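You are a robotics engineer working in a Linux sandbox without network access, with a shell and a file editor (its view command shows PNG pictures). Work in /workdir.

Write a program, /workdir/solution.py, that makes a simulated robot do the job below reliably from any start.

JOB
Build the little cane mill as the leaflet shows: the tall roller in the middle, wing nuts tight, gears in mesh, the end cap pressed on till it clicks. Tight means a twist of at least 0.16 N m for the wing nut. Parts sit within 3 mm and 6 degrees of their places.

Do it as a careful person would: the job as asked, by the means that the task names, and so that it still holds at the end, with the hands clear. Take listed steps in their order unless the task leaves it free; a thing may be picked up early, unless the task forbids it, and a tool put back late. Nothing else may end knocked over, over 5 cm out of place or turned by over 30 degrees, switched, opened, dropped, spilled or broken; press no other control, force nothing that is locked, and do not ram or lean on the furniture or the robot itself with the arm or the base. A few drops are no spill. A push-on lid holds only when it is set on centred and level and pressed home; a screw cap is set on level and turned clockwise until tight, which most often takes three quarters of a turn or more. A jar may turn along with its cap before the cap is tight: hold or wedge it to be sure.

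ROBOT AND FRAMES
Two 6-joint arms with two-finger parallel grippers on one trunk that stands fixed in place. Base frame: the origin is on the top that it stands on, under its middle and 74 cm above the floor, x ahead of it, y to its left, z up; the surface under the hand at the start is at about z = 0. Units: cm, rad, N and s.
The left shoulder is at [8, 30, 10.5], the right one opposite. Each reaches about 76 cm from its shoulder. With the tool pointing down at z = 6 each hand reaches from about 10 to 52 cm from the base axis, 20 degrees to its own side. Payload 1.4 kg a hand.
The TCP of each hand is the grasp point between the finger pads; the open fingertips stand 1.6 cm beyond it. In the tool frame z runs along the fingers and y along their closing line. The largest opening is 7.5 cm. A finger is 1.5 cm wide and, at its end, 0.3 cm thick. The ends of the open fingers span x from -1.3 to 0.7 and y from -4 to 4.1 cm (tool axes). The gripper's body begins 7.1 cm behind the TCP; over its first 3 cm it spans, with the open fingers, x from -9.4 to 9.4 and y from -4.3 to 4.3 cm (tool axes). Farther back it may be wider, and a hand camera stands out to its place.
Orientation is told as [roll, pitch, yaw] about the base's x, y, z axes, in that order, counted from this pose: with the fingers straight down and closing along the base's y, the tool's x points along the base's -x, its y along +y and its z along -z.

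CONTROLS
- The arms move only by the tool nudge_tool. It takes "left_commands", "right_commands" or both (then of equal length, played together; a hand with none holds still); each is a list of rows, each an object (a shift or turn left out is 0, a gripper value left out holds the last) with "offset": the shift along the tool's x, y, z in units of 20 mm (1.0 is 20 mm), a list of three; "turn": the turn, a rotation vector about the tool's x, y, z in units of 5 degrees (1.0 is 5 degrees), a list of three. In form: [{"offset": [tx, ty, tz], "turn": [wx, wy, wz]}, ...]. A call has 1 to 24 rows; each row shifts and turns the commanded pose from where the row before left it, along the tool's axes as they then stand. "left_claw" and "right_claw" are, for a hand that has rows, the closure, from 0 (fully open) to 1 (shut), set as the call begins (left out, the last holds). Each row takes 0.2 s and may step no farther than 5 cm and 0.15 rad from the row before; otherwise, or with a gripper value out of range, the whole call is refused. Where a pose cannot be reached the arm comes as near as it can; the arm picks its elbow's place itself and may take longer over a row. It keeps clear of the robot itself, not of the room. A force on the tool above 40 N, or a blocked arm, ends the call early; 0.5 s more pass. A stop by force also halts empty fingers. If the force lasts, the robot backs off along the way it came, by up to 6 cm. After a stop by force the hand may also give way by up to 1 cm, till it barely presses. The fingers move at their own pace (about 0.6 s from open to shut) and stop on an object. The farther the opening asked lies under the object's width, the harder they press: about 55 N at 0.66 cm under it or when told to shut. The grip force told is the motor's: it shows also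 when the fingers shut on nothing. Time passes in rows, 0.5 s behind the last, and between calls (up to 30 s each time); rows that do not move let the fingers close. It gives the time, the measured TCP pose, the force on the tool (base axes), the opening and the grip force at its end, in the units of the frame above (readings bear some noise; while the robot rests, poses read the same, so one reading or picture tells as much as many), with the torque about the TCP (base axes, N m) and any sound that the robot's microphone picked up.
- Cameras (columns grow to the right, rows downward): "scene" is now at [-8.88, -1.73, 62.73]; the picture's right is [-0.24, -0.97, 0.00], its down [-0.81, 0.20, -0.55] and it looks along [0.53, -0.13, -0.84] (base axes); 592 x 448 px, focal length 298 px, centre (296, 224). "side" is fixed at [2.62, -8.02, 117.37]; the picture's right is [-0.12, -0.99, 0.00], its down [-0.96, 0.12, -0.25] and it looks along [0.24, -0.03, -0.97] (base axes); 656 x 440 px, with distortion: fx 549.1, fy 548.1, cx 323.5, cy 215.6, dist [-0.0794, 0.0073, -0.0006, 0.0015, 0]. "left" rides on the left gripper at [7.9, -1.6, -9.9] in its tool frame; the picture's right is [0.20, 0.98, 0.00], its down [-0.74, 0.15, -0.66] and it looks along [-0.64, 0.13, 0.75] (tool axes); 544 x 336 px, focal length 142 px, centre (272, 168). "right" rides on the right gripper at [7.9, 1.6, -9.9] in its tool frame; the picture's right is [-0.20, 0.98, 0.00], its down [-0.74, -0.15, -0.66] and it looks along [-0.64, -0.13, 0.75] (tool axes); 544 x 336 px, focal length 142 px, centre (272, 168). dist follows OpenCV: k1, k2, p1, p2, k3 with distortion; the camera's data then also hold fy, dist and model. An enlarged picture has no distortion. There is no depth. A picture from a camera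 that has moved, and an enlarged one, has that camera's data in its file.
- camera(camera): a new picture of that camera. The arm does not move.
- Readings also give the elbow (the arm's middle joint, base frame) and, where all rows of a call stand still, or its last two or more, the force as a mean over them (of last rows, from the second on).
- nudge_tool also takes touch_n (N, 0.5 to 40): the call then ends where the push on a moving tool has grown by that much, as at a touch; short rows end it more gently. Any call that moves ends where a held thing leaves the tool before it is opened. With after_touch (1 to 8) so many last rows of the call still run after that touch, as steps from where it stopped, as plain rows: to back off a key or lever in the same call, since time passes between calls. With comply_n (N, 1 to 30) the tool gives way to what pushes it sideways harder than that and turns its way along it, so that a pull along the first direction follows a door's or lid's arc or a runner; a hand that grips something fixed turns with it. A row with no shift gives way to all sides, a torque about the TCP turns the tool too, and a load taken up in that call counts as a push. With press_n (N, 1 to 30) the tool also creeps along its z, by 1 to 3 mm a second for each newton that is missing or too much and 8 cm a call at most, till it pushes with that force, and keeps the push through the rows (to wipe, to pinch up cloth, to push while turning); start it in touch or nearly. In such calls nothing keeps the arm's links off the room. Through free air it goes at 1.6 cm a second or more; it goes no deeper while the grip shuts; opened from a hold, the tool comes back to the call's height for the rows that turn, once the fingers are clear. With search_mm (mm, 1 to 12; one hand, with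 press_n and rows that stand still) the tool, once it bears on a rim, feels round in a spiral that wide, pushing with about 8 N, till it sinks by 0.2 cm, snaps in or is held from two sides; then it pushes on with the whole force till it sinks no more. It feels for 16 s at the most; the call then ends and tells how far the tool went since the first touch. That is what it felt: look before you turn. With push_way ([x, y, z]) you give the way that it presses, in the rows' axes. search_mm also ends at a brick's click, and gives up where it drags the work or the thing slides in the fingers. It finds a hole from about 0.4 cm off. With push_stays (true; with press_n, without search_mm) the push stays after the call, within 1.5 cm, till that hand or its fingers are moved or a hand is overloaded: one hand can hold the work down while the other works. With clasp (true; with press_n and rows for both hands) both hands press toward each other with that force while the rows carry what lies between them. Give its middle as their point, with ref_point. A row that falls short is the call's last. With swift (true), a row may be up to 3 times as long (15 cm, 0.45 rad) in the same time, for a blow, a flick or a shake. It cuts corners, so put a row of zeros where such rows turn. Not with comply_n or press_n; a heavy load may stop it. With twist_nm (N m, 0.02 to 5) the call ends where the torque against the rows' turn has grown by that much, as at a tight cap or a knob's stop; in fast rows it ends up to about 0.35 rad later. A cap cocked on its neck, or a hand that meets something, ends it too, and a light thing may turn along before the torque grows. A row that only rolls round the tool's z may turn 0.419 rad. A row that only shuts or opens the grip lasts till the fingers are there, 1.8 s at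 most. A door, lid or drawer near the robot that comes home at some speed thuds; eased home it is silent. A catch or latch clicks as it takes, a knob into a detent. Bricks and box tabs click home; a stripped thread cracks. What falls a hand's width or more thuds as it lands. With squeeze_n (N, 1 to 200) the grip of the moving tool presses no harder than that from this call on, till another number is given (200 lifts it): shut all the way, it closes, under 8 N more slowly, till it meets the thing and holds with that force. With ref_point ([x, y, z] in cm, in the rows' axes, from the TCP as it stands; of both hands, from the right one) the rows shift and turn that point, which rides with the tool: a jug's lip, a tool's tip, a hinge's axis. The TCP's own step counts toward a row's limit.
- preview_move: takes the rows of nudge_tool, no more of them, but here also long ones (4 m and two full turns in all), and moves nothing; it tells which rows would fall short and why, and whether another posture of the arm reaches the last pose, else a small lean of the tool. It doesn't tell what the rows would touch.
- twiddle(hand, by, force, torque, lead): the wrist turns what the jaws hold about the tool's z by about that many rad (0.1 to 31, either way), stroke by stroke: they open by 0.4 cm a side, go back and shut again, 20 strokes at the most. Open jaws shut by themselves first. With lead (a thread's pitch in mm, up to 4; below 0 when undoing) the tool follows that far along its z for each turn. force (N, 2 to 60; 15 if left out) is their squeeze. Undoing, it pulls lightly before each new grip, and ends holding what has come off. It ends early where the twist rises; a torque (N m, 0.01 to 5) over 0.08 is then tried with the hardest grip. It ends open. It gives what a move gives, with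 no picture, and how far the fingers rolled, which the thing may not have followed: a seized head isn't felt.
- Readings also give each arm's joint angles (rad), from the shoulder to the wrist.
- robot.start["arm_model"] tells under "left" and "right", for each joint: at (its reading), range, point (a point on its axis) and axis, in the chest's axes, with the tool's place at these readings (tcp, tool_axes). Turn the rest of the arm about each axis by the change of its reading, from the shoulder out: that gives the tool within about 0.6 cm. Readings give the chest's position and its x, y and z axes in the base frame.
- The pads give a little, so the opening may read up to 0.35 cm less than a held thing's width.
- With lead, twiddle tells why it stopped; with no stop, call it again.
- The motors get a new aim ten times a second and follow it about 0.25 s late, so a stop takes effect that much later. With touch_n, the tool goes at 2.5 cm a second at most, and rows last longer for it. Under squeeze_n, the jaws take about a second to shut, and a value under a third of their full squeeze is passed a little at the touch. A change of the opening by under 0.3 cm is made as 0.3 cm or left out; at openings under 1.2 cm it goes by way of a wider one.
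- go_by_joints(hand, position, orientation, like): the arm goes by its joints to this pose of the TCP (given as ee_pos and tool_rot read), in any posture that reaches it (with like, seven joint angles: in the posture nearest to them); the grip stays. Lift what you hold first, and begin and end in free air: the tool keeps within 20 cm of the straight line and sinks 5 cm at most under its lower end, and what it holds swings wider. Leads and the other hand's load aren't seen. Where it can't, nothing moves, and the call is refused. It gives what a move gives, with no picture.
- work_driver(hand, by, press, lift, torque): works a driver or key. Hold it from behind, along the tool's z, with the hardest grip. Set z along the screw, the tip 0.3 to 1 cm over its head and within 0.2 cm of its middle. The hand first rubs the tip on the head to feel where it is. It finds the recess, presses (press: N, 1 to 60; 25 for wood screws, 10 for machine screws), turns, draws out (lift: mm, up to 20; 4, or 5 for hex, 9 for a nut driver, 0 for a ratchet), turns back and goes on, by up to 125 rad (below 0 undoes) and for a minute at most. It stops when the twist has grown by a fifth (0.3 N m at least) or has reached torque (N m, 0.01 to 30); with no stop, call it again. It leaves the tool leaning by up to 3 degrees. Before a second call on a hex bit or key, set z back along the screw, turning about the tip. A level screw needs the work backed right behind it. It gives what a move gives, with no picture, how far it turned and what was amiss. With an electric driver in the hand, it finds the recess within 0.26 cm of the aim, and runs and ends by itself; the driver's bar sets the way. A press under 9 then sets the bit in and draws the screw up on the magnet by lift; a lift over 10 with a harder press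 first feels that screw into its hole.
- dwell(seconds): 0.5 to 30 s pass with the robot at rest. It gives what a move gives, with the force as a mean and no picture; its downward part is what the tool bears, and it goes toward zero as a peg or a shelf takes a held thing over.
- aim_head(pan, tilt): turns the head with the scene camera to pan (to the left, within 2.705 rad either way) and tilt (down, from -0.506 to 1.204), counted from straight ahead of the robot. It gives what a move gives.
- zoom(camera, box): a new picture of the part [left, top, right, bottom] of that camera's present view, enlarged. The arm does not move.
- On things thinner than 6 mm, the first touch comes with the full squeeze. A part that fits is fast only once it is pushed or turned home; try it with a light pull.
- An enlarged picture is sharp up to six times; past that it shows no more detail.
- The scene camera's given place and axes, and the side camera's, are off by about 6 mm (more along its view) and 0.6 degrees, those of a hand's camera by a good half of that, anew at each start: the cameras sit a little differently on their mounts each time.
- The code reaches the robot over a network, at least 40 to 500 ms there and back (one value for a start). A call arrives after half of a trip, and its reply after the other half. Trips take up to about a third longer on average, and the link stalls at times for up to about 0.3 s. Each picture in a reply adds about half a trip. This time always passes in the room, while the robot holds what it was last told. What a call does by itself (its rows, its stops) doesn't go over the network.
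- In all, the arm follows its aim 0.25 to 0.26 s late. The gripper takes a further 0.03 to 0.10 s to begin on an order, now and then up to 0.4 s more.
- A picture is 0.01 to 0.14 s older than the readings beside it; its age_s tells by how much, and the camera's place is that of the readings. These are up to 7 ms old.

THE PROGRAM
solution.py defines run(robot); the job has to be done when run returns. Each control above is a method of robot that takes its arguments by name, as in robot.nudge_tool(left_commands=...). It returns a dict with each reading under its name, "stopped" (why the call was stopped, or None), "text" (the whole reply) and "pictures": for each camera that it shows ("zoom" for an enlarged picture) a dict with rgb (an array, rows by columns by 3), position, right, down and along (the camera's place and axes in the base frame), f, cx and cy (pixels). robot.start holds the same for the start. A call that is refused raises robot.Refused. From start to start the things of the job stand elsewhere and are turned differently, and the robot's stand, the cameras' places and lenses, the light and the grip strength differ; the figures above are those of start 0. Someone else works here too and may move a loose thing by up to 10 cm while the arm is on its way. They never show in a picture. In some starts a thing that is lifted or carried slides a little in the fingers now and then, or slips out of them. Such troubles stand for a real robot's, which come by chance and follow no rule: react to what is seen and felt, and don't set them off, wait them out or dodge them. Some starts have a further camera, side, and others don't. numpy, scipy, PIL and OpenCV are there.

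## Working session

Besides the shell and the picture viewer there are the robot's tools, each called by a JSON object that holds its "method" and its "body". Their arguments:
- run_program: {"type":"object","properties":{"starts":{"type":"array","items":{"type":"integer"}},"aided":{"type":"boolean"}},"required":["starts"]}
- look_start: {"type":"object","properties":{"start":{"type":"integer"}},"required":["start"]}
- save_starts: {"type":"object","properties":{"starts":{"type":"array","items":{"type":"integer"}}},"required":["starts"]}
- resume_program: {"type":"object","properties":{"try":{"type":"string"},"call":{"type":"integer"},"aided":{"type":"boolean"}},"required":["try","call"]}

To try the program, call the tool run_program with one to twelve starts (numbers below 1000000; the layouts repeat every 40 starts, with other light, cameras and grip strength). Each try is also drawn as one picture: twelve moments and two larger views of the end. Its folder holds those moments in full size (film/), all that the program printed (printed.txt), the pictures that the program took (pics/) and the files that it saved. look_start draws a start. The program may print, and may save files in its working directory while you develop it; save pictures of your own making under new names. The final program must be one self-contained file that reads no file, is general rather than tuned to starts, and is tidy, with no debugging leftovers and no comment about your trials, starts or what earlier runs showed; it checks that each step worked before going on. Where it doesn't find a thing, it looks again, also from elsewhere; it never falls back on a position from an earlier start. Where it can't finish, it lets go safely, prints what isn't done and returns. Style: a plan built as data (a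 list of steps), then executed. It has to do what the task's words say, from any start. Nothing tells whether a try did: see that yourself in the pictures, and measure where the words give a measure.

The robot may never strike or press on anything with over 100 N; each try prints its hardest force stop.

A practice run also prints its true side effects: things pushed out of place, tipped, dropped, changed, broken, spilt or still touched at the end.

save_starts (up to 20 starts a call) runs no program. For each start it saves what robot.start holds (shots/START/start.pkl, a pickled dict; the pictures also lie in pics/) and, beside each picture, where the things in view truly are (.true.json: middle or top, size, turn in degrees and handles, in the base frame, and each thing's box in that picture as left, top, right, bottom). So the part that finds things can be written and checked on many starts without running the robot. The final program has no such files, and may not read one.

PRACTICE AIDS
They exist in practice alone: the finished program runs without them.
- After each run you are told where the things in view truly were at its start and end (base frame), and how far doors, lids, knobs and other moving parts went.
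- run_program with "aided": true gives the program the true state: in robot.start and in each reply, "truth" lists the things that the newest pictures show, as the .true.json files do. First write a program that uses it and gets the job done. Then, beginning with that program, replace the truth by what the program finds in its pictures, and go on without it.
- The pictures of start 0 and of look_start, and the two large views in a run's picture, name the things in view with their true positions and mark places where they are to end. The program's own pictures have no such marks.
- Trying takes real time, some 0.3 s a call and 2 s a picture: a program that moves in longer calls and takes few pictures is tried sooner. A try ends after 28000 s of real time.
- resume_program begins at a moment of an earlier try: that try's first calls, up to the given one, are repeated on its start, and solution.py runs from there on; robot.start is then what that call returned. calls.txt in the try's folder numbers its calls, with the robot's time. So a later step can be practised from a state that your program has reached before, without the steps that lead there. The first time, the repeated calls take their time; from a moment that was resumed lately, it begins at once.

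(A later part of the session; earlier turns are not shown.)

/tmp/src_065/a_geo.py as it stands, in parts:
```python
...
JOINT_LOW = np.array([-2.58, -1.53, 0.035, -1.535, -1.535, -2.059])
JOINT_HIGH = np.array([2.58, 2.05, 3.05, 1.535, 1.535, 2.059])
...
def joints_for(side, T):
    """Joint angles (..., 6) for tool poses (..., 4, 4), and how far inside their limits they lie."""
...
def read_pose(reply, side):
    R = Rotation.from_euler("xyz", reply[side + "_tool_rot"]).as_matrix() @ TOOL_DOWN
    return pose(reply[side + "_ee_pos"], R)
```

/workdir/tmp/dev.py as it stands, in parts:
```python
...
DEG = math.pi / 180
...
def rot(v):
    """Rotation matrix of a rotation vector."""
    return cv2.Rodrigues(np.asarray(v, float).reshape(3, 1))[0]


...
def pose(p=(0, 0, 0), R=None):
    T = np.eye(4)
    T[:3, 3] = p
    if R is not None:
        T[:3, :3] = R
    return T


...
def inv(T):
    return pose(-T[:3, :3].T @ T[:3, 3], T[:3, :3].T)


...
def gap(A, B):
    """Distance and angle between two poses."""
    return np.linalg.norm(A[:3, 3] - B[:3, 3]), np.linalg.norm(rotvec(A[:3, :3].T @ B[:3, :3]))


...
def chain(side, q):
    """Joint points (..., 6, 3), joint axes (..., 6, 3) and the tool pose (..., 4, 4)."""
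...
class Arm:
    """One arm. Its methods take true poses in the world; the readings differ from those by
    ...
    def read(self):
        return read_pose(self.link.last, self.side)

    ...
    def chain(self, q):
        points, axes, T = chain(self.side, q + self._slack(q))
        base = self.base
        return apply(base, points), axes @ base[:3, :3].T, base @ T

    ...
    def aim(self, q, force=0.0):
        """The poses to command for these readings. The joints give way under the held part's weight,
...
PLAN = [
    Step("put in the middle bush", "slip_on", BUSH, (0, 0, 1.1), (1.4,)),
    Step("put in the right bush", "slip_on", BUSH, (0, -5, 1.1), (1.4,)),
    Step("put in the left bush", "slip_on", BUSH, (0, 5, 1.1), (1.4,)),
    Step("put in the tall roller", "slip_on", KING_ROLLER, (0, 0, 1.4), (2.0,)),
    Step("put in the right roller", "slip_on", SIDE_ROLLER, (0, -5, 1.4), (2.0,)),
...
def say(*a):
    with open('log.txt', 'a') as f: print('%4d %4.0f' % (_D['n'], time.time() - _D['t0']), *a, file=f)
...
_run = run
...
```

View /workdir/tmp/m.png

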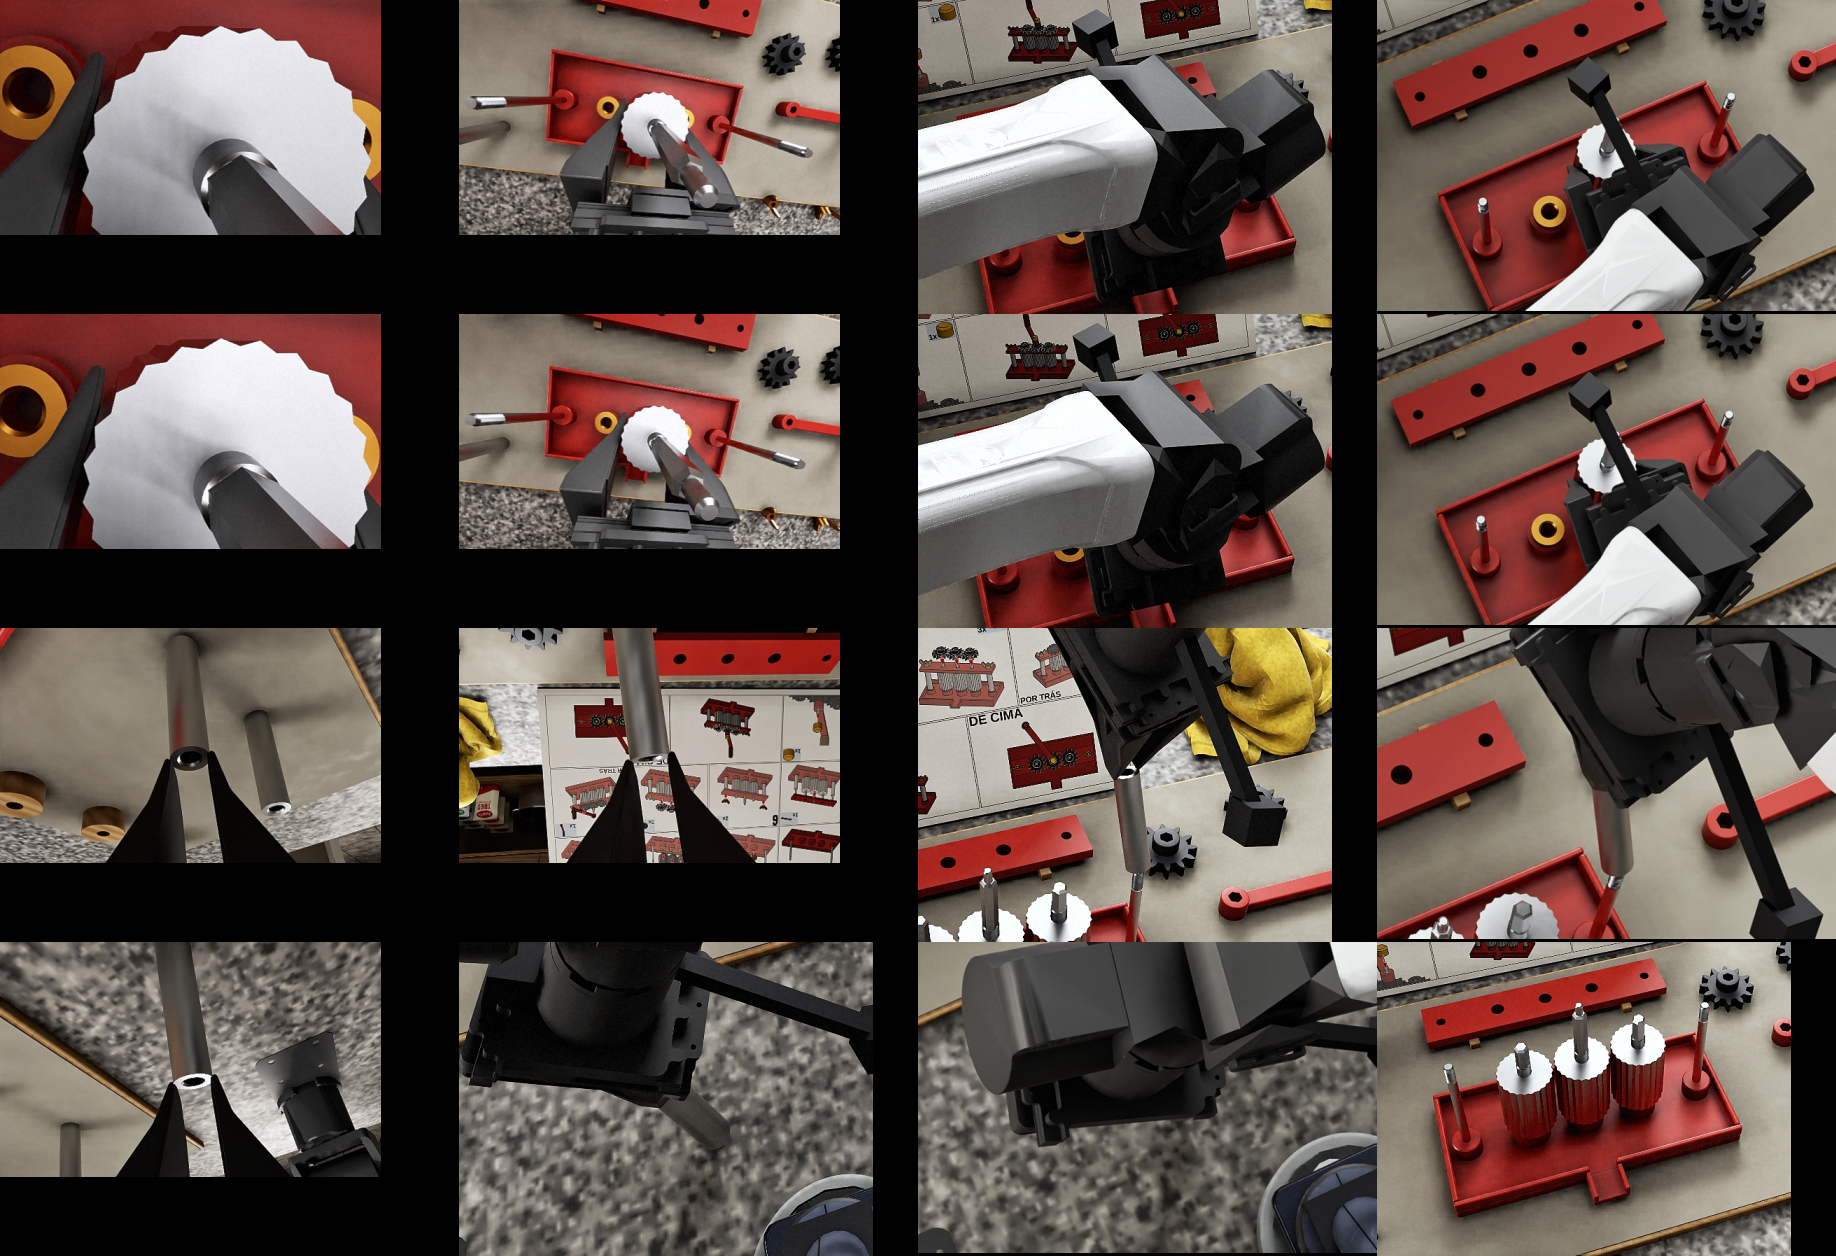

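```bash
cd /workdir && cat > exp/peek.py <<'E'
def experiment(robot):
    s = robot.start
    say(s['text'])
    T = read_pose(s, 'right'); q, room = joints_for('right', T)
    say('q', q, room, JOINT_LOW, JOINT_HIGH)
    r = robot.dwell(seconds=1.0); say(r['text'])
    r = robot.nudge_tool(right_commands=[{}]); say(r['text'])
    r = robot.preview_move(right_commands=[{}]); say(r['text'])
    r = robot.nudge_tool(right_commands=[{'offset': [0, 0, -0.5]}] * 3); say(r['text'])
E
python3 build.py dev exp/peek.py; sed -n '/^JOINT_LOW/,$p' src/a_geo.py
```

```text
3105 lines
JOINT_LOW = np.array([-2.58, -1.53, 0.035, -1.535, -1.535, -2.059])
JOINT_HIGH = np.array([2.58, 2.05, 3.05, 1.535, 1.535, 2.059])


def _turns(axis, a):
    R = np.zeros(np.shape(a) + (3, 3))
    i, j = (axis + 1) % 3, (axis + 2) % 3
    R[..., axis, axis] = 1
    R[..., i, i] = R[..., j, j] = np.cos(a)
    R[..., j, i] = np.sin(a)
    R[..., i, j] = -np.sin(a)
    return R


def chain(side, q):
    """Joint points (..., 6, 3), joint axes (..., 6, 3) and the tool pose (..., 4, 4)."""
    q = np.asarray(q, float)
    R1 = _turns(2, q[..., 0])
    out, across = R1[..., 0], R1[..., 1]
    up = np.broadcast_to(Z, out.shape)

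    def along(angle):
        return out * np.sin(angle)[..., None] + up * np.cos(angle)[..., None]

    pitch = q[..., 1] + q[..., 2] + q[..., 3]
    base = np.broadcast_to(ARM_BASE[side], out.shape)
    shoulder = base + SHOULDER_OUT * out
    elbow = shoulder + UPPER_ARM * along(q[..., 1])
    bend = elbow + FOREARM * along(q[..., 1] + q[..., 2] - FOREARM_BEND)
    wrist = bend + WRIST_LINK * along(pitch)
    R4 = R1 @ _turns(1, pitch)
    R = R4 @ _turns(0, q[..., 4]) @ _turns(2, q[..., 5])
    T = np.zeros(q.shape[:-1] + (4, 4))
    T[..., :3, :3], T[..., 3, 3] = R, 1
    T[..., :3, 3] = wrist + HAND_LENGTH * R[..., 2] + HAND_OFFSET * R[..., 0]
    points = np.stack([base, shoulder, elbow, bend, wrist, wrist], -2)
    axes = np.stack([up, across, across, across, R4[..., 0], R[..., 2]], -2)
    return points, axes, T


def joints_for(side, T):
    """Joint angles (..., 6) for tool poses (..., 4, 4), and how far inside their limits they lie."""
    x, z = T[..., :3, 0], T[..., :3, 2]
    w = T[..., :3, 3] - HAND_LENGTH * z - HAND_OFFSET * x - ARM_BASE[side]
    q1 = np.arctan2(w[..., 1], w[..., 0])
    c, s = np.cos(q1), np.sin(q1)
    pitch = np.arctan2(z[..., 0] * c + z[..., 1] * s, z[..., 2]) % (2 * math.pi)
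    pitch = np.where(pitch > 5.5, pitch - 2 * math.pi, pitch)
    q5 = np.arcsin(np.clip(z[..., 0] * s - z[..., 1] * c, -1, 1))
    r = np.hypot(w[..., 0], w[..., 1]) - SHOULDER_OUT - WRIST_LINK * np.sin(pitch)
    h = w[..., 2] - WRIST_LINK * np.cos(pitch)
    fold = (r * r + h * h - UPPER_ARM ** 2 - FOREARM ** 2) / (2 * UPPER_ARM * FOREARM)
    knee = np.arccos(np.clip(fold, -1, 1))
    q2 = np.arctan2(r, h) - np.arctan2(FOREARM * np.sin(knee), UPPER_ARM + FOREARM * np.cos(knee))
    q3 = knee + FOREARM_BEND
    R5 = _turns(2, q1) @ _turns(1, pitch) @ _turns(0, q5)
    q6 = np.arctan2((R5[..., 1] * x).sum(-1), (R5[..., 0] * x).sum(-1))
    q = np.stack([q1, q2, q3, pitch - q2 - q3, q5, q6], -1)
    room = np.minimum(q - JOINT_LOW, JOINT_HIGH - q).min(-1)
    return q, np.minimum(room, np.where(fold < 1, knee - 0.25, -fold))


def read_pose(reply, side):
    R = Rotation.from_euler("xyz", reply[side + "_tool_rot"]).as_matrix() @ TOOL_DOWN
    return pose(reply[side + "_ee_pos"], R)
```

{"method": "resume_program", "body": {"try": "065_start408", "call": 833, "aided": true}}

```text
start 408: the program ran to its end; ended at 1050 s after 4 calls; force stops 0; side effects: mill spacer1 is still touched; picture: runs/068_start408/film.png
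truly, at the start (base frame, cm): bronze bush middle [45.6, 33.6, 1.2], turned 20.0 degrees; side roller middle [52.7, 23.1, 7.1], turned -117.0 degrees; iron gear middle [44.1, -30.9, 2.4], turned -48.0 degrees; bronze bush middle [21.9, 15.3, 2.4], turned -156.0 degrees; king roller middle [46.5, 8.0, 8.9], turned -90.0 degrees; iron gear middle [46.5, -41.0, 2.4], turned -90.0 degrees; bronze bush middle [39.5, 21.1, 2.4], turned -91.0 degrees; side roller middle [47.6, 14.2, 7.1], turned -79.0 degrees; iron gear middle [44.0, -52.5, 2.4], turned -68.0 degrees; spacer tube middle [27.0, 16.0, 5.0], turned -90.0 degrees; spacer tube middle [27.0, 8.0, 5.0], turned -90.0 degrees; bridge plate middle [47.5, -12.0, 2.5], turned -90.0 degrees; mill crank middle [36.5, -40.7, 4.7], turned -90.0 degrees; wing nut middle [20.1, -36.8, 2.3], turned -156.0 degrees; wing nut middle [18.8, -49.3, 1.5], turned 5.0 degrees; end cap middle [30.8, -55.0, 2.0], turned -128.0 degrees
truly, at the end (base frame, cm): bronze bush middle [32.5, -7.1, 3.5], turned -116.0 degrees; side roller middle [32.5, -16.9, 8.5], turned -53.0 degrees; iron gear middle [44.1, -30.9, 2.4], turned -48.0 degrees; bronze bush middle [32.5, -17.0, 3.5], turned -157.0 degrees; king roller middle [32.5, -11.9, 10.2], turned -136.0 degrees; iron gear middle [46.5, -41.0, 2.4], turned -90.0 degrees; bronze bush middle [32.5, -12.0, 3.5], turned -136.0 degrees; side roller middle [32.5, -7.1, 8.5], turned -133.0 degrees; iron gear middle [44.0, -52.5, 2.4], turned -68.0 degrees; spacer tube middle [27.0, 16.0, 5.0], turned -90.0 degrees; spacer tube middle [31.3, -23.1, 19.0], turned -129.0 degrees; bridge plate middle [47.5, -12.0, 2.5], turned -90.0 degrees; mill crank middle [36.5, -40.7, 4.7], turned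 -90.0 degrees; wing nut middle [20.1, -36.8, 2.3], turned -156.0 degrees; end cap middle [30.8, -55.0, 2.0], turned -128.0 degrees; mill foot middle [31.3, -12.0, 7.7], turned -90.0 degrees
```

```bash
cd /workdir; grep -v "^left_\|chest\|head" runs/068_start408/log.txt | cut -c1-300
```

```text
   0    0 time_s: 1045.6
right_ee_pos: [34.74, -22.57, 22.28]
right_tool_rot: [-0.012, -0.44, 0.253]
right_ft_force: [3.1, -1.6, 11.6]
right_torque: [0.01, 0.03, 0.03]
right_grip_width: 1.62
right_gripper_force: 50.0
right_joint angles: [0.26, -0.08, 0.0, 1.524, 1.258, 1.585, 0.007]
right_elbow: [5.9, -30.0, 36.8]
right joints allow a turn about the tool's z of: [2.094, -2.094]
   0    0 q [ 0.26 -0.08  1.52  1.26  0.02  0.01] 0.2761436330274949 [-2.58 -1.53  0.04 -1.53 -1.53 -2.06] [2.58 2.05 3.05 1.53 1.53 2.06]
   1   10 time_s: 1047.3
right_ee_pos: [34.83, -22.52, 22.25]
right_tool_rot: [-0.012, -0.443, 0.255]
right_ft_force: [2.2, -0.2, 10.1]
right_mean force: [2.33, -0.38, 10.16]
right_torque: [0.03, -0.03, -0.04]
right_grip_width: 1.62
right_gripper_force: 50.2
right_joint angles: [0.262, -0.08, 0.0, 1.525, 1.251, 1.587, 0.007]
right_elbow: [5.9, -30.0, 36.8]
   2   15 time_s: 1048.2
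right_ee_pos: [34.83, -22.52, 22.25]
right_tool_rot: [-0.012, -0.443, 0.255]
right_ft_force: [2.4, -0.8, 9.3]
right_mean force: [2.22, -0.27, 10.23]
right_torque: [0.0, 0.0, -0.02]
right_grip_width: 1.62
right_gripper_force: 50.1
right_joint angles: [0.262, -0.08, 0.0, 1.525, 1.251, 1.587, 0.007]
right_elbow: [5.9, -30.0, 36.8]
right joints allow a turn about the tool's z of: [2.094, -2.094]
   3   17 every row is in reach
   4   22 time_s: 1049.8
right_ee_pos: [31.55, -23.22, 24.08]
right_tool_rot: [-0.003, -0.326, 0.253]
right_ft_force: [-2.3, -1.2, -3.7]
right_torque: [-0.03, -0.07, -0.01]
right_grip_width: 1.61
right_gripper_force: 50.1
right_joint angles: [0.262, -0.061, 0.0, 1.403, 1.473, 1.578, 0.009]
right_elbow: [6.4, -29.88, 36.9]
right joints allow a turn about the tool's z of: [2.094, -2.094]
   4   22 END
```

```bash
cd /workdir && cat > exp/drift.py <<'E'
def experiment(robot):
    send, follow = Arm.send, Arm.follow
    def send2(self, rows, opening=None, **k):
        if not hasattr(self, 'cmd'): self.cmd = self.read()
        r = send(self, rows, opening, **k)
        for row in rows: self.cmd = self.cmd @ pose(2 * np.array(row.get('offset', (0, 0, 0))), rot(5 * DEG * np.array(row.get('turn', (0, 0, 0)), float)))
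        if r['stopped']: self.cmd = self.read(); say('RESET', r['stopped'])
        return r
    def follow2(self, path, pace=1.0):
        if not hasattr(self, 'cmd'): self.cmd = self.read()
        A, B, C = self.aim(path[0]), self.aim(path[-1]), self.cmd
        pred = (C @ inv(A) @ B)[:3, 3] - B[:3, 3] - (C - A)[:3, 3]
        try: follow(self, path, pace)
        finally:
            err = self.read()[:3, 3] - chain(self.side, path[-1])[2][:3, 3]
            say('FOLLOW', self.side, bool(self.held), 'len %.0f' % gap(A, B)[0], 'off0', (C - A)[:3, 3], '%.1f' % (gap(A, C)[1] / DEG), 'pred', pred, 'err', err, '|%.2f| -> |%.2f|' % (np.linalg.norm(err), np.linalg.norm(err - pred)), 'off1', (self.cmd - self.read())[:3, 3])
    Arm.send, Arm.follow = send2, follow2
    del PLAN[5:]
    _run(robot)
E
python3 build.py dev exp/drift.py
```

```text
3115 lines
```

{"method": "run_program", "body": {"starts": [408,409], "aided": true}}

```text
start 408: the program ran to its end; ended at 837 s after 712 calls; force stops 0; side effects: none; picture: runs/069_start408/film.png
truly, at the start (base frame, cm): bronze bush middle [45.6, 33.6, 1.2], turned 20.0 degrees; side roller middle [52.7, 23.1, 7.1], turned -117.0 degrees; iron gear middle [44.1, -30.9, 2.4], turned -48.0 degrees; bronze bush middle [21.9, 15.3, 2.4], turned -156.0 degrees; king roller middle [46.5, 8.0, 8.9], turned -90.0 degrees; iron gear middle [46.5, -41.0, 2.4], turned -90.0 degrees; bronze bush middle [39.5, 21.1, 2.4], turned -91.0 degrees; side roller middle [47.6, 14.2, 7.1], turned -79.0 degrees; iron gear middle [44.0, -52.5, 2.4], turned -68.0 degrees; spacer tube middle [27.0, 16.0, 5.0], turned -90.0 degrees; spacer tube middle [27.0, 8.0, 5.0], turned -90.0 degrees; bridge plate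 middle [47.5, -12.0, 2.5], turned -90.0 degrees; mill crank middle [36.5, -40.7, 4.7], turned -90.0 degrees; wing nut middle [20.1, -36.8, 2.3], turned -156.0 degrees; wing nut middle [18.8, -49.3, 1.5], turned 5.0 degrees; end cap middle [30.8, -55.0, 2.0], turned -128.0 degrees
truly, at the end (base frame, cm): bronze bush middle [32.6, -7.0, 3.5], turned -116.0 degrees; side roller middle [32.5, -16.9, 8.5], turned -128.0 degrees; iron gear middle [44.1, -30.9, 2.4], turned -48.0 degrees; bronze bush middle [32.5, -17.0, 3.5], turned 129.0 degrees; king roller middle [32.4, -12.0, 10.2], turned -136.0 degrees; iron gear middle [46.5, -41.0, 2.4], turned -90.0 degrees; bronze bush middle [32.5, -12.0, 3.5], turned -136.0 degrees; side roller middle [52.3, 9.3, 3.5], turned -145.0 degrees; iron gear middle [44.0, -52.5, 2.4], turned -68.0 degrees; spacer tube middle [27.0, 16.0, 5.0], turned -90.0 degrees; spacer tube middle [27.0, 8.0, 5.0], turned -90.0 degrees; bridge plate middle [47.5, -12.0, 2.5], turned -90.0 degrees; mill crank middle [36.5, -40.7, 4.7], turned -90.0 degrees; wing nut middle [20.1, -36.8, 2.3], turned -156.0 degrees; wing nut middle [18.8, -49.2, 1.5], turned 4.0 degrees; end cap middle [30.8, -55.0, 2.0], turned -128.0 degrees
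233 s, put in the middle bush: the bush slipped out of the fingers. Clearing up and looking again.
633 s, put in the tall roller: the king roller doesn't go in. Clearing up and looking again.
The mill is built.

start 409: the program ran to its end; ended at 386 s after 368 calls; force stops 0; side effects: none; picture: runs/069_start409/film.png
truly, at the start (base frame, cm): bronze bush middle [34.8, 29.7, 2.4], turned -54.0 degrees; side roller middle [48.4, 31.6, 7.1], turned 162.0 degrees; iron gear middle [49.6, -32.6, 2.4], turned 169.0 degrees; bronze bush middle [22.3, 9.4, 2.4], turned 118.0 degrees; king roller middle [46.5, 8.0, 8.9], turned -90.0 degrees; iron gear middle [46.5, -41.0, 2.4], turned -90.0 degrees; bronze bush middle [24.5, 23.3, 2.4], turned -9.0 degrees; side roller middle [52.3, 18.6, 7.1], turned -52.0 degrees; iron gear middle [42.2, -55.0, 2.4], turned 140.0 degrees; spacer tube middle [27.0, 16.0, 5.0], turned -90.0 degrees; spacer tube middle [27.0, 8.0, 5.0], turned -90.0 degrees; bridge plate middle [47.5, -12.0, 2.5], turned -90.0 degrees; mill crank middle [33.3, -38.1, 4.7], turned 131.0 degrees; wing nut middle [18.1, -24.4, 1.1], turned 159.0 degrees; wing nut middle [21.7, -43.0, 2.3], turned 86.0 degrees; end cap middle [17.2, -44.4, 0.8], turned 114.0 degrees
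truly, at the end (base frame, cm): bronze bush middle [32.5, -17.0, 3.5], turned -99.0 degrees; side roller middle [48.4, 31.6, 7.1], turned 162.0 degrees; iron gear middle [49.6, -32.6, 2.4], turned 169.0 degrees; bronze bush middle [32.5, -11.9, 3.5], turned 29.0 degrees; king roller middle [32.4, -11.9, 10.2], turned -122.0 degrees; iron gear middle [46.5, -41.0, 2.4], turned -90.0 degrees; bronze bush middle [32.5, -7.0, 3.5], turned -70.0 degrees; side roller middle [32.6, -17.0, 8.5], turned -67.0 degrees; iron gear middle [42.2, -55.0, 2.4], turned 140.0 degrees; spacer tube middle [27.0, 16.0, 5.0], turned -90.0 degrees; spacer tube middle [27.0, 8.0, 5.0], turned -90.0 degrees; bridge plate middle [47.5, -12.0, 2.5], turned -90.0 degrees; mill crank middle [33.3, -38.1, 4.7], turned 131.0 degrees; wing nut middle [18.1, -24.4, 1.1], turned 159.0 degrees; wing nut middle [21.7, -43.0, 2.3], turned 86.0 degrees; end cap middle [17.2, -44.4, 0.8], turned 114.0 degrees
The mill is built.
```

```bash
cd /workdir; grep -h "FOLLOW\|RESET\|TROUBLE" runs/069_start408/log.txt | cut -c1-190; echo; grep -h "FOLLOW\|RESET\|TROUBLE" runs/069_start409/log.txt | cut -c1-190 | tail -32
```

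```text
   2    4 FOLLOW left False len 55 off0 [-0.11 -0.16 -0.06] 0.4 pred [ 0.1   0.1  -0.29] err [-0.06 -0.27 -0.33] |0.43| -> |0.41| off1 [ 0.05  0.22 -0.02]
   4    8 FOLLOW right False len 48 off0 [0.06 0.05 0.14] 0.4 pred [-0.03  0.11  0.05] err [-0.04 -0.03  0.02] |0.06| -> |0.15| off1 [0.07 0.2  0.17]
  83  143 FOLLOW left False len 37 off0 [0.09 0.23 0.  ] 0.2 pred [ 0.03 -0.08 -0.07] err [0.24 0.1  0.05] |0.27| -> |0.30| off1 [-0.12  0.05 -0.11]
  84  146 FOLLOW right False len 47 off0 [0.1  0.1  0.18] 0.2 pred [ 0.08  0.09 -0.12] err [0.03 0.08 0.18] |0.20| -> |0.30| off1 [ 0.15  0.11 -0.12]
 107  169 FOLLOW right False len 47 off0 [ 0.15  0.11 -0.12] 0.4 pred [ 0.09 -0.19 -0.05] err [ 0.41 -0.05 -0.15] |0.44| -> |0.36| off1 [-0.17 -0.04 -0.02]
 108  172 FOLLOW left False len 60 off0 [-0.17  0.02 -0.2 ] 0.2 pred [ 0.06 -0.06  0.17] err [-0.05  0.15  0.12] |0.20| -> |0.24| off1 [-0.06 -0.19 -0.15]
 111  177 FOLLOW left False len 14 off0 [-0.06 -0.19 -0.15] 0.3 pred [-0.01 -0.04  0.04] err [-0.05 -0.27 -0.06] |0.28| -> |0.25| off1 [-0.02  0.05 -0.06]
 114  182 FOLLOW left False len 15 off0 [-0.01  0.05  0.08] 0.3 pred [-0.05  0.03  0.02] err [0.05 0.05 0.1 ] |0.12| -> |0.13| off1 [-0.11  0.03  0.  ]
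 116  186 FOLLOW left False len 18 off0 [-0.11  0.03  0.  ] 0.4 pred [ 0.04  0.03 -0.01] err [-0.15  0.08 -0.11] |0.20| -> |0.22| off1 [ 0.08 -0.02  0.1 ]
 118  191 FOLLOW left False len 12 off0 [ 0.08 -0.02  0.1 ] 0.7 pred [-0.09  0.02  0.11] err [-0.    0.    0.15] |0.15| -> |0.10| off1 [-0.01 -0.    0.06]
 121  198 FOLLOW left False len 9 off0 [-0.01 -0.    0.06] 0.3 pred [ 0.   -0.03 -0.01] err [-0.01 -0.11  0.06] |0.13| -> |0.11| off1 [-0.    0.08 -0.01]
 124  215 FOLLOW left False len 68 off0 [-0.    0.08 -0.01] 0.5 pred [0.34 0.15 0.22] err [0.25 0.09 0.33] |0.42| -> |0.15| off1 [ 0.09  0.14 -0.12]
 126  220 FOLLOW right False len 62 off0 [-0.19 -0.05  0.08] 0.1 pred [ 0.04 -0.04 -0.03] err [-0.13 -0.12  0.19] |0.26| -> |0.29| off1 [-0.03  0.04 -0.14]
 130  227 FOLLOW right False len 17 off0 [ 0.01  0.1  -0.13] 0.4 pred [-0.   -0.05  0.09] err [0.11 0.08 0.11] |0.18| -> |0.17| off1 [-0.1  -0.03 -0.16]
 132  233 FOLLOW right False len 21 off0 [-0.1  -0.03 -0.16] 0.3 pred [-0.04 -0.02  0.07] err [-0.15 -0.11 -0.02] |0.19| -> |0.17| off1 [ 0.01  0.06 -0.07]
 134  237 FOLLOW right False len 27 off0 [ 0.01  0.06 -0.07] 0.4 pred [-0.07  0.05  0.12] err [-0.11  0.14  0.12] |0.22| -> |0.10| off1 [ 0.06 -0.03 -0.07]
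 137  245 FOLLOW right False len 3 off0 [ 0.06 -0.03 -0.07] 0.2 pred [-0.   -0.01 -0.  ] err [-0.04 -0.05 -0.01] |0.07| -> |0.06| off1 [ 0.1   0.02 -0.06]
 139  251 FOLLOW right False len 9 off0 [ 0.1   0.02 -0.06] 0.3 pred [0.01 0.05 0.01] err [ 0.11  0.05 -0.12] |0.17| -> |0.16| off1 [-0.01  0.01  0.06]
 148  292 FOLLOW right False len 66 off0 [-0.01  0.01  0.06] 0.2 pred [-0.05  0.08 -0.15] err [-0.04  0.07 -0.06] |0.10| -> |0.09| off1 [-0.02  0.02 -0.02]
 150  297 FOLLOW left False len 59 off0 [ 0.09  0.05 -0.14] 0.2 pred [0.12 0.1  0.11] err [0.21 0.18 0.06] |0.28| -> |0.14| off1 [-0.   -0.03 -0.08]
 161  312 RESET stopped in row 7 (left hand): the held thing left the tool; the commanded pose is now the measured one
 162  312 TROUBLE the bush slipped out of the fingers 
 164  317 FOLLOW left False len 60 off0 [0.02 0.01 0.01] 0.1 pred [ 0.02  0.05 -0.1 ] err [-0.14  0.1  -0.31] |0.36| -> |0.27| off1 [ 0.18 -0.04  0.22]
 218  383 FOLLOW left False len 59 off0 [ 0.17 -0.02  0.23] 0.2 pred [-0.15 -0.15 -0.  ] err [0.04 0.01 0.34] |0.35| -> |0.42| off1 [-0.02 -0.17 -0.11]
 233  412 FOLLOW left True len 34 off0 [ 0.13 -0.04  0.12] 0.3 pred [ 0.04 -0.01 -0.04] err [ 0.06 -0.01  0.01] |0.06| -> |0.05| off1 [ 0.12 -0.04  0.07]
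 261  485 FOLLOW left False len 81 off0 [ 0.05 -0.    0.05] 0.3 pred [0.25 0.08 0.38] err [0.23 0.16 0.49] |0.56| -> |0.14| off1 [ 0.07 -0.08 -0.06]
 264  494 FOLLOW right False len 84 off0 [-0.02 -0.03  0.03] 0.2 pred [-0.18  0.11  0.03] err [ 0.08 -0.07  0.12] |0.16| -> |0.33| off1 [-0.27  0.15 -0.07]
 280  520 FOLLOW right True len 33 off0 [-0.26  0.16  0.03] 0.2 pred [ 0.04  0.01 -0.06] err [-0.13 -0.01 -0.06] |0.14| -> |0.18| off1 [-0.09  0.19  0.03]
 306  598 FOLLOW right False len 67 off0 [-0.18  0.15  0.11] 0.3 pred [ 0.11 -0.12  0.13] err [-0.09 -0.12  0.41] |0.44| -> |0.34| off1 [ 0.02  0.15 -0.17]
 308  602 FOLLOW left False len 57 off0 [ 0.04 -0.01  0.11] 0.1 pred [0.01 0.01 0.  ] err [ 0.06 -0.02  0.03] |0.07| -> |0.07| off1 [-0.01  0.03  0.08]
 323  631 FOLLOW left True len 11 off0 [ 0.01 -0.02  0.14] 0.4 pred [-0.04  0.07  0.02] err [-0.11  0.22  0.03] |0.25| -> |0.17| off1 [ 0.09 -0.18  0.13]
 334  662 FOLLOW left False len 5 off0 [ 0.03 -0.09  0.07] 0.2 pred [-0.    0.    0.01] err [0.05 0.03 0.13] |0.14| -> |0.13| off1 [-0.03 -0.12 -0.05]
 345  687 FOLLOW left True len 36 off0 [0.07 0.02 0.08] 0.2 pred [-0.14  0.02 -0.04] err [-0.07 -0.    0.01] |0.08| -> |0.08| off1 [0.01 0.04 0.03]
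 371  742 FOLLOW left False len 19 off0 [ 0.01 -0.06  0.03] 0.3 pred [ 0.06 -0.06  0.03] err [ 0.11 -0.05  0.12] |0.17| -> |0.10| off1 [-0.04 -0.07 -0.06]
 385  775 FOLLOW left True len 25 off0 [-0.17 -0.06 -0.07] 0.6 pred [-0.01  0.01  0.08] err [0.06 0.09 0.35] |0.36| -> |0.28| off1 [ 0.45 -0.22  0.85]
 538 1284 TROUBLE the king roller doesn't go in 
 544 1310 FOLLOW left True len 41 off0 [-0.34 -0.04 -0.25] 0.2 pred [ 0.07 -0.03 -0.08] err [-0.19 -0.19  0.33] |0.42| -> |0.51| off1 [ 0.22 -0.47  0.46]
 565 1357 FOLLOW left False len 61 off0 [-0.18 -0.   -0.18] 0.3 pred [ 0.03  0.1  -0.28] err [ 0.07  0.34 -0.15] |0.38| -> |0.27| off1 [-0.22 -0.24 -0.31]
 615 1412 FOLLOW left False len 62 off0 [-0.21 -0.22 -0.27] 0.1 pred [-0.04 -0.06 -0.  ] err [-0.12 -0.24 -0.12] |0.30| -> |0.23| off1 [-0.13 -0.04 -0.15]
 632 1456 FOLLOW left True len 41 off0 [-0.3   0.03 -0.32] 0.3 pred [-0.1   0.04 -0.04] err [-0.17  0.25  0.13] |0.33| -> |0.28| off1 [ 0.44 -0.35  0.46]
 662 1531 FOLLOW left False len 82 off0 [-0.07 -0.15 -0.03] 0.5 pred [ 0.12  0.1  -0.68] err [ 0.21  0.05 -0.38] |0.44| -> |0.31| off1 [-0.16 -0.09 -0.32]
 666 1543 FOLLOW right False len 106 off0 [-0.    0.13 -0.15] 0.2 pred [ 0.18 -0.17 -0.01] err [ 0.39 -0.23  0.25] |0.52| -> |0.34| off1 [-0.21  0.2  -0.41]
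 682 1582 FOLLOW right True len 45 off0 [-0.37  0.35  0.09] 0.6 pred [ 0.35 -0.18 -0.32] err [ 0.2  -0.05 -0.17] |0.26| -> |0.25| off1 [0.55 0.6  1.75]
 712 1658 FOLLOW right False len 64 off0 [-0.16  0.3   0.07] 0.4 pred [ 0.22 -0.3  -0.22] err [ 0.03 -0.14 -0.03] |0.15| -> |0.31| off1 [ 0.03  0.14 -0.12]

   2    4 FOLLOW left False len 55 off0 [-0.   -0.03  0.16] 0.1 pred [ 0.04  0.05 -0.06] err [ 0.16  0.07 -0.05] |0.18| -> |0.12| off1 [-0.12 -0.05  0.15]
   4    9 FOLLOW right False len 69 off0 [-0.09  0.02  0.03] 0.2 pred [ 0.04 -0.01 -0.22] err [ 0.08  0.11 -0.14] |0.19| -> |0.15| off1 [-0.13 -0.1  -0.05]
  68  116 FOLLOW left False len 73 off0 [-0.12 -0.05  0.17] 0.2 pred [ 0.07 -0.   -0.3 ] err [ 0.25 -0.21 -0.15] |0.36| -> |0.31| off1 [-0.29  0.17  0.02]
  72  122 FOLLOW left False len 14 off0 [-0.2   0.26 -0.  ] 0.2 pred [ 0.03 -0.01  0.02] err [-0.14  0.22  0.06] |0.27| -> |0.29| off1 [-0.03  0.03 -0.04]
  75  128 FOLLOW left False len 24 off0 [-0.05  0.11 -0.08] 0.5 pred [-0.06 -0.03  0.18] err [ 0.03  0.   -0.07] |0.07| -> |0.27| off1 [-0.14  0.07  0.17]
  77  132 FOLLOW left False len 18 off0 [-0.14  0.07  0.17] 0.5 pred [-0.12 -0.09  0.03] err [-0.21 -0.02  0.24] |0.32| -> |0.25| off1 [-0.05  0.   -0.05]
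  80  137 FOLLOW left False len 14 off0 [-0.02  0.01  0.02] 0.1 pred [-0.01 -0.    0.02] err [-0.12 -0.02  0.1 ] |0.16| -> |0.14| off1 [ 0.09  0.03 -0.05]
  82  143 FOLLOW left False len 9 off0 [ 0.09  0.03 -0.05] 0.5 pred [-0.08 -0.03 -0.  ] err [ 0.04 -0.02 -0.2 ] |0.20| -> |0.23| off1 [-0.03  0.02  0.14]
  85  159 FOLLOW left False len 71 off0 [-0.03  0.02  0.14] 0.3 pred [ 0.14  0.06 -0.09] err [0.03 0.14 0.07] |0.15| -> |0.21| off1 [ 0.08 -0.06 -0.02]
  87  165 FOLLOW right False len 62 off0 [-0.05 -0.07 -0.01] 0.2 pred [ 0.08 -0.07 -0.07] err [ 0.14 -0.15 -0.17] |0.27| -> |0.15| off1 [-0.12  0.01  0.09]
  91  171 FOLLOW right False len 17 off0 [-0.09 -0.04  0.05] 0.1 pred [-0.01 -0.02  0.03] err [ 0.13 -0.13  0.  ] |0.18| -> |0.18| off1 [-0.23  0.07  0.07]
  93  176 FOLLOW right False len 21 off0 [-0.23  0.07  0.07] 0.1 pred [-0.01  0.02 -0.  ] err [-0.36 -0.06  0.05] |0.37| -> |0.36| off1 [0.12 0.15 0.01]
  96  181 FOLLOW right False len 27 off0 [0.13 0.15 0.04] 0.3 pred [ 0.01  0.   -0.02] err [ 0.17  0.3  -0.05] |0.35| -> |0.34| off1 [-0.02 -0.16  0.07]
 100  188 FOLLOW right False len 3 off0 [-0.    0.09  0.05] 0.5 pred [-0.   -0.02  0.01] err [ 0.06 -0.02  0.1 ] |0.12| -> |0.11| off1 [-0.07  0.1  -0.03]
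 102  194 FOLLOW right False len 9 off0 [-0.07  0.1  -0.03] 0.2 pred [-0.03 -0.    0.01] err [-0.09 -0.06 -0.22] |0.24| -> |0.24| off1 [-0.01  0.15  0.2 ]
 111  215 FOLLOW right False len 26 off0 [-0.02  0.19  0.1 ] 0.5 pred [-0.15  0.05  0.15] err [-0.07  0.09  0.41] |0.43| -> |0.28| off1 [-0.1   0.15 -0.16]
 127  236 FOLLOW right True len 23 off0 [-0.02  0.04  0.18] 0.4 pred [-0.06 -0.03 -0.04] err [-0.17 -0.01  0.23] |0.29| -> |0.29| off1 [ 0.09  0.02 -0.1 ]
 156  269 FOLLOW right False len 71 off0 [0.04 0.02 0.04] 0.4 pred [ 0.23 -0.27 -0.01] err [ 0.2  -0.01  0.42] |0.46| -> |0.50| off1 [ 0.07 -0.24 -0.39]
 158  273 FOLLOW left False len 50 off0 [ 0.12 -0.03  0.04] 0.1 pred [-0.05 -0.08  0.02] err [-0.   -0.    0.15] |0.15| -> |0.16| off1 [ 0.07 -0.1  -0.09]
 174  306 FOLLOW left True len 48 off0 [-0.02 -0.01  0.14] 0.4 pred [-0.16  0.01  0.17] err [0.07 0.13 0.17] |0.22| -> |0.25| off1 [-0.24 -0.13  0.14]
 207  354 FOLLOW left False len 40 off0 [-0.02 -0.05 -0.01] 0.2 pred [ 0.07  0.01 -0.08] err [-0.07 -0.04 -0.02] |0.09| -> |0.16| off1 [ 0.12 -0.   -0.07]
 219  377 FOLLOW left True len 32 off0 [-0.06 -0.02  0.15] 0.5 pred [-0.23 -0.06  0.11] err [-0.13  0.05  0.44] |0.46| -> |0.36| off1 [-0.16 -0.13 -0.18]
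 249  418 FOLLOW left False len 18 off0 [-0.14 -0.07 -0.01] 0.2 pred [ 0.03 -0.03  0.01] err [-0.22  0.14  0.24] |0.35| -> |0.37| off1 [ 0.11 -0.24 -0.24]
 264  449 FOLLOW left True len 25 off0 [-0.18 -0.17 -0.11] 0.7 pred [-0.11  0.09  0.18] err [ 0.02 -0.04  0.38] |0.38| -> |0.28| off1 [0.35 0.03 0.87]
 321  603 FOLLOW left False len 82 off0 [-0.24 -0.04 -0.05] 0.1 pred [ 0.05  0.03 -0.04] err [-0.49 -0.13 -0.08] |0.51| -> |0.57| off1 [ 0.3   0.12 -0.01]
 324  612 FOLLOW right False len 102 off0 [ 0.07 -0.24 -0.39] 0.1 pred [-0.07  0.08  0.22] err [-0.11 -0.14 -0.28] |0.33| -> |0.55| off1 [ 0.11 -0.02  0.11]
 339  647 FOLLOW right True len 41 off0 [ 0.04  0.12 -0.11] 0.3 pred [-0.05  0.03 -0.2 ] err [-0.22  0.1  -0.32] |0.40| -> |0.22| off1 [1.1  0.49 1.43]
 368  696 FOLLOW right False len 65 off0 [-0.07  0.1  -0.02] 0.2 pred [ 0.07 -0.07  0.23] err [ 0.03 -0.04  0.33] |0.33| -> |0.11| off1 [-0.03  0.07 -0.11]
```

```bash
cd /workdir && python3 build.py final && awk 'length>120' solution.py | wc -l && wc -l solution.py src/*.py && diff /tmp/final_065.py solution.py
```

```text
2980 lines
unused: ['finger_shape', 'run'] ['__post_init__']
0
  2980 solution.py
   182 src/a_geo.py
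   156 src/b_shape.py
   270 src/c_fit.py
   286 src/d_kit.py
   332 src/e_arm.py
   201 src/f_world.py
   426 src/g_eyes.py
   289 src/h_plan.py
    40 src/i_steps.py
   492 src/j_hands.py
   344 src/k_build.py
  5998 total
871c871
< SLAB_SHAPE, RIM_SHAPE = slab_shape(), slab_shape(0.45)
---
> SLAB_SHAPE, RIM_SHAPE, HANDLE_SHAPE = slab_shape(), slab_shape(0.45), plain_shape((1.1, 1.2, 7.0))
1258c1258
<         self.board, self.stand = (BOARD_SHAPE, np.eye(4)), []
---
>         self.board, self.stand, self.shunned = (BOARD_SHAPE, np.eye(4)), [], []
1324c1324
<         return parts + [(FOOT_SHAPE, self.mill)] + self.bystanders if fixtures else parts
---
>         return parts + [(FOOT_SHAPE, self.mill)] + self.bystanders + self.shunned if fixtures else parts
1432c1432
< HUES = {"red": (-16, 10), "bronze": (12, 41), "yellow": (43, 85)}
---
> HUES = {"red": (-16, 10), "wood": (-16, 33), "bronze": (12, 41), "yellow": (43, 85)}
1575c1575,1579
<             total += 1.5 * (colour_share(view, kind.colour)[inside] - 0.4).sum() / view.scale(T[:3, 3]) ** 2
---
>             share = colour_share(view, kind.colour)
>             if kind is CRANK:
>                 handle = silhouette(view, [(HANDLE_SHAPE, T @ pose(13.3 * X))])
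>                 share[handle] = colour_share(view, "wood")[handle]
>             total += 1.5 * (share[inside] - 0.4).sum() / view.scale(T[:3, 3]) ** 2
1589c1593,1594
<     """The part near a point that best explains the views, with the evidence for it and its fit."""
---
>     """The part near a point that best explains the views, with the evidence for it and its fit.
>     The crank's bar and hub look the same from both sides, so it is tried turned over as well."""
1593,1594c1598,1601
<         for T in guesses(kind, views, point, reach, known):
<             fit, T = fit_part(kind, views, T, covers)
---
>         fits = [fit_part(kind, views, T, covers) for T in guesses(kind, views, point, reach, known)]
>         if kind is CRANK:
>             fits += [fit_part(kind, views, T @ pose(1.6 * Z, rot(X * math.pi)), covers) for _, T in fits]
>         for fit, T in fits:
1996,1997c2003,2004
<             low = skin[:, 2] < skin[:, 2].min() + 0.5
<             uneven = np.ptp(ground(skin[low])) > 0 or skin[:, 2].min() > ground(xy) + 0.05
---
>             footprint = skin[skin[:, 2] < skin[:, 2].min() + 0.5, None, :2] + polygon(1.3, 4)
>             uneven = np.ptp(ground(footprint)) > 0 or skin[:, 2].min() > ground(xy) + 0.05
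2372a2380
>         """Look for a part where it was. If it isn't made out, the hand still keeps clear of that place as it leaves."""
2374a2383
>             self.world.shunned.append((part.kind.solid, part.T))
2656c2665,2667
<     return gap(T, seat)[0] < 0.45 and angle_between(T[:3, 2], Z) < 7 * DEG
---
>     """Whether a part stands upright in a seat or, like a nut on its thread, has gone farther down."""
>     x, y, z = (T - seat)[:3, 3]
>     return math.hypot(x, y, max(z, 0)) < 0.45 and angle_between(T[:3, 2], Z) < 7 * DEG
2899c2910
<             turn = rotvec(inv(seat) @ lost[-1].T)[2]
---
>             turn, down_thread = rotvec(inv(seat) @ lost[-1].T)[2], (-0.4, -0.8) if step.kind is NUT else ()
2901c2912
<                     for height in (0, *step.ledges) for more in step.kind.other_turns()]
---
>                     for height in (0, *step.ledges, *down_thread) for more in step.kind.other_turns()]
2906a2918
>         self.world.shunned = []
```

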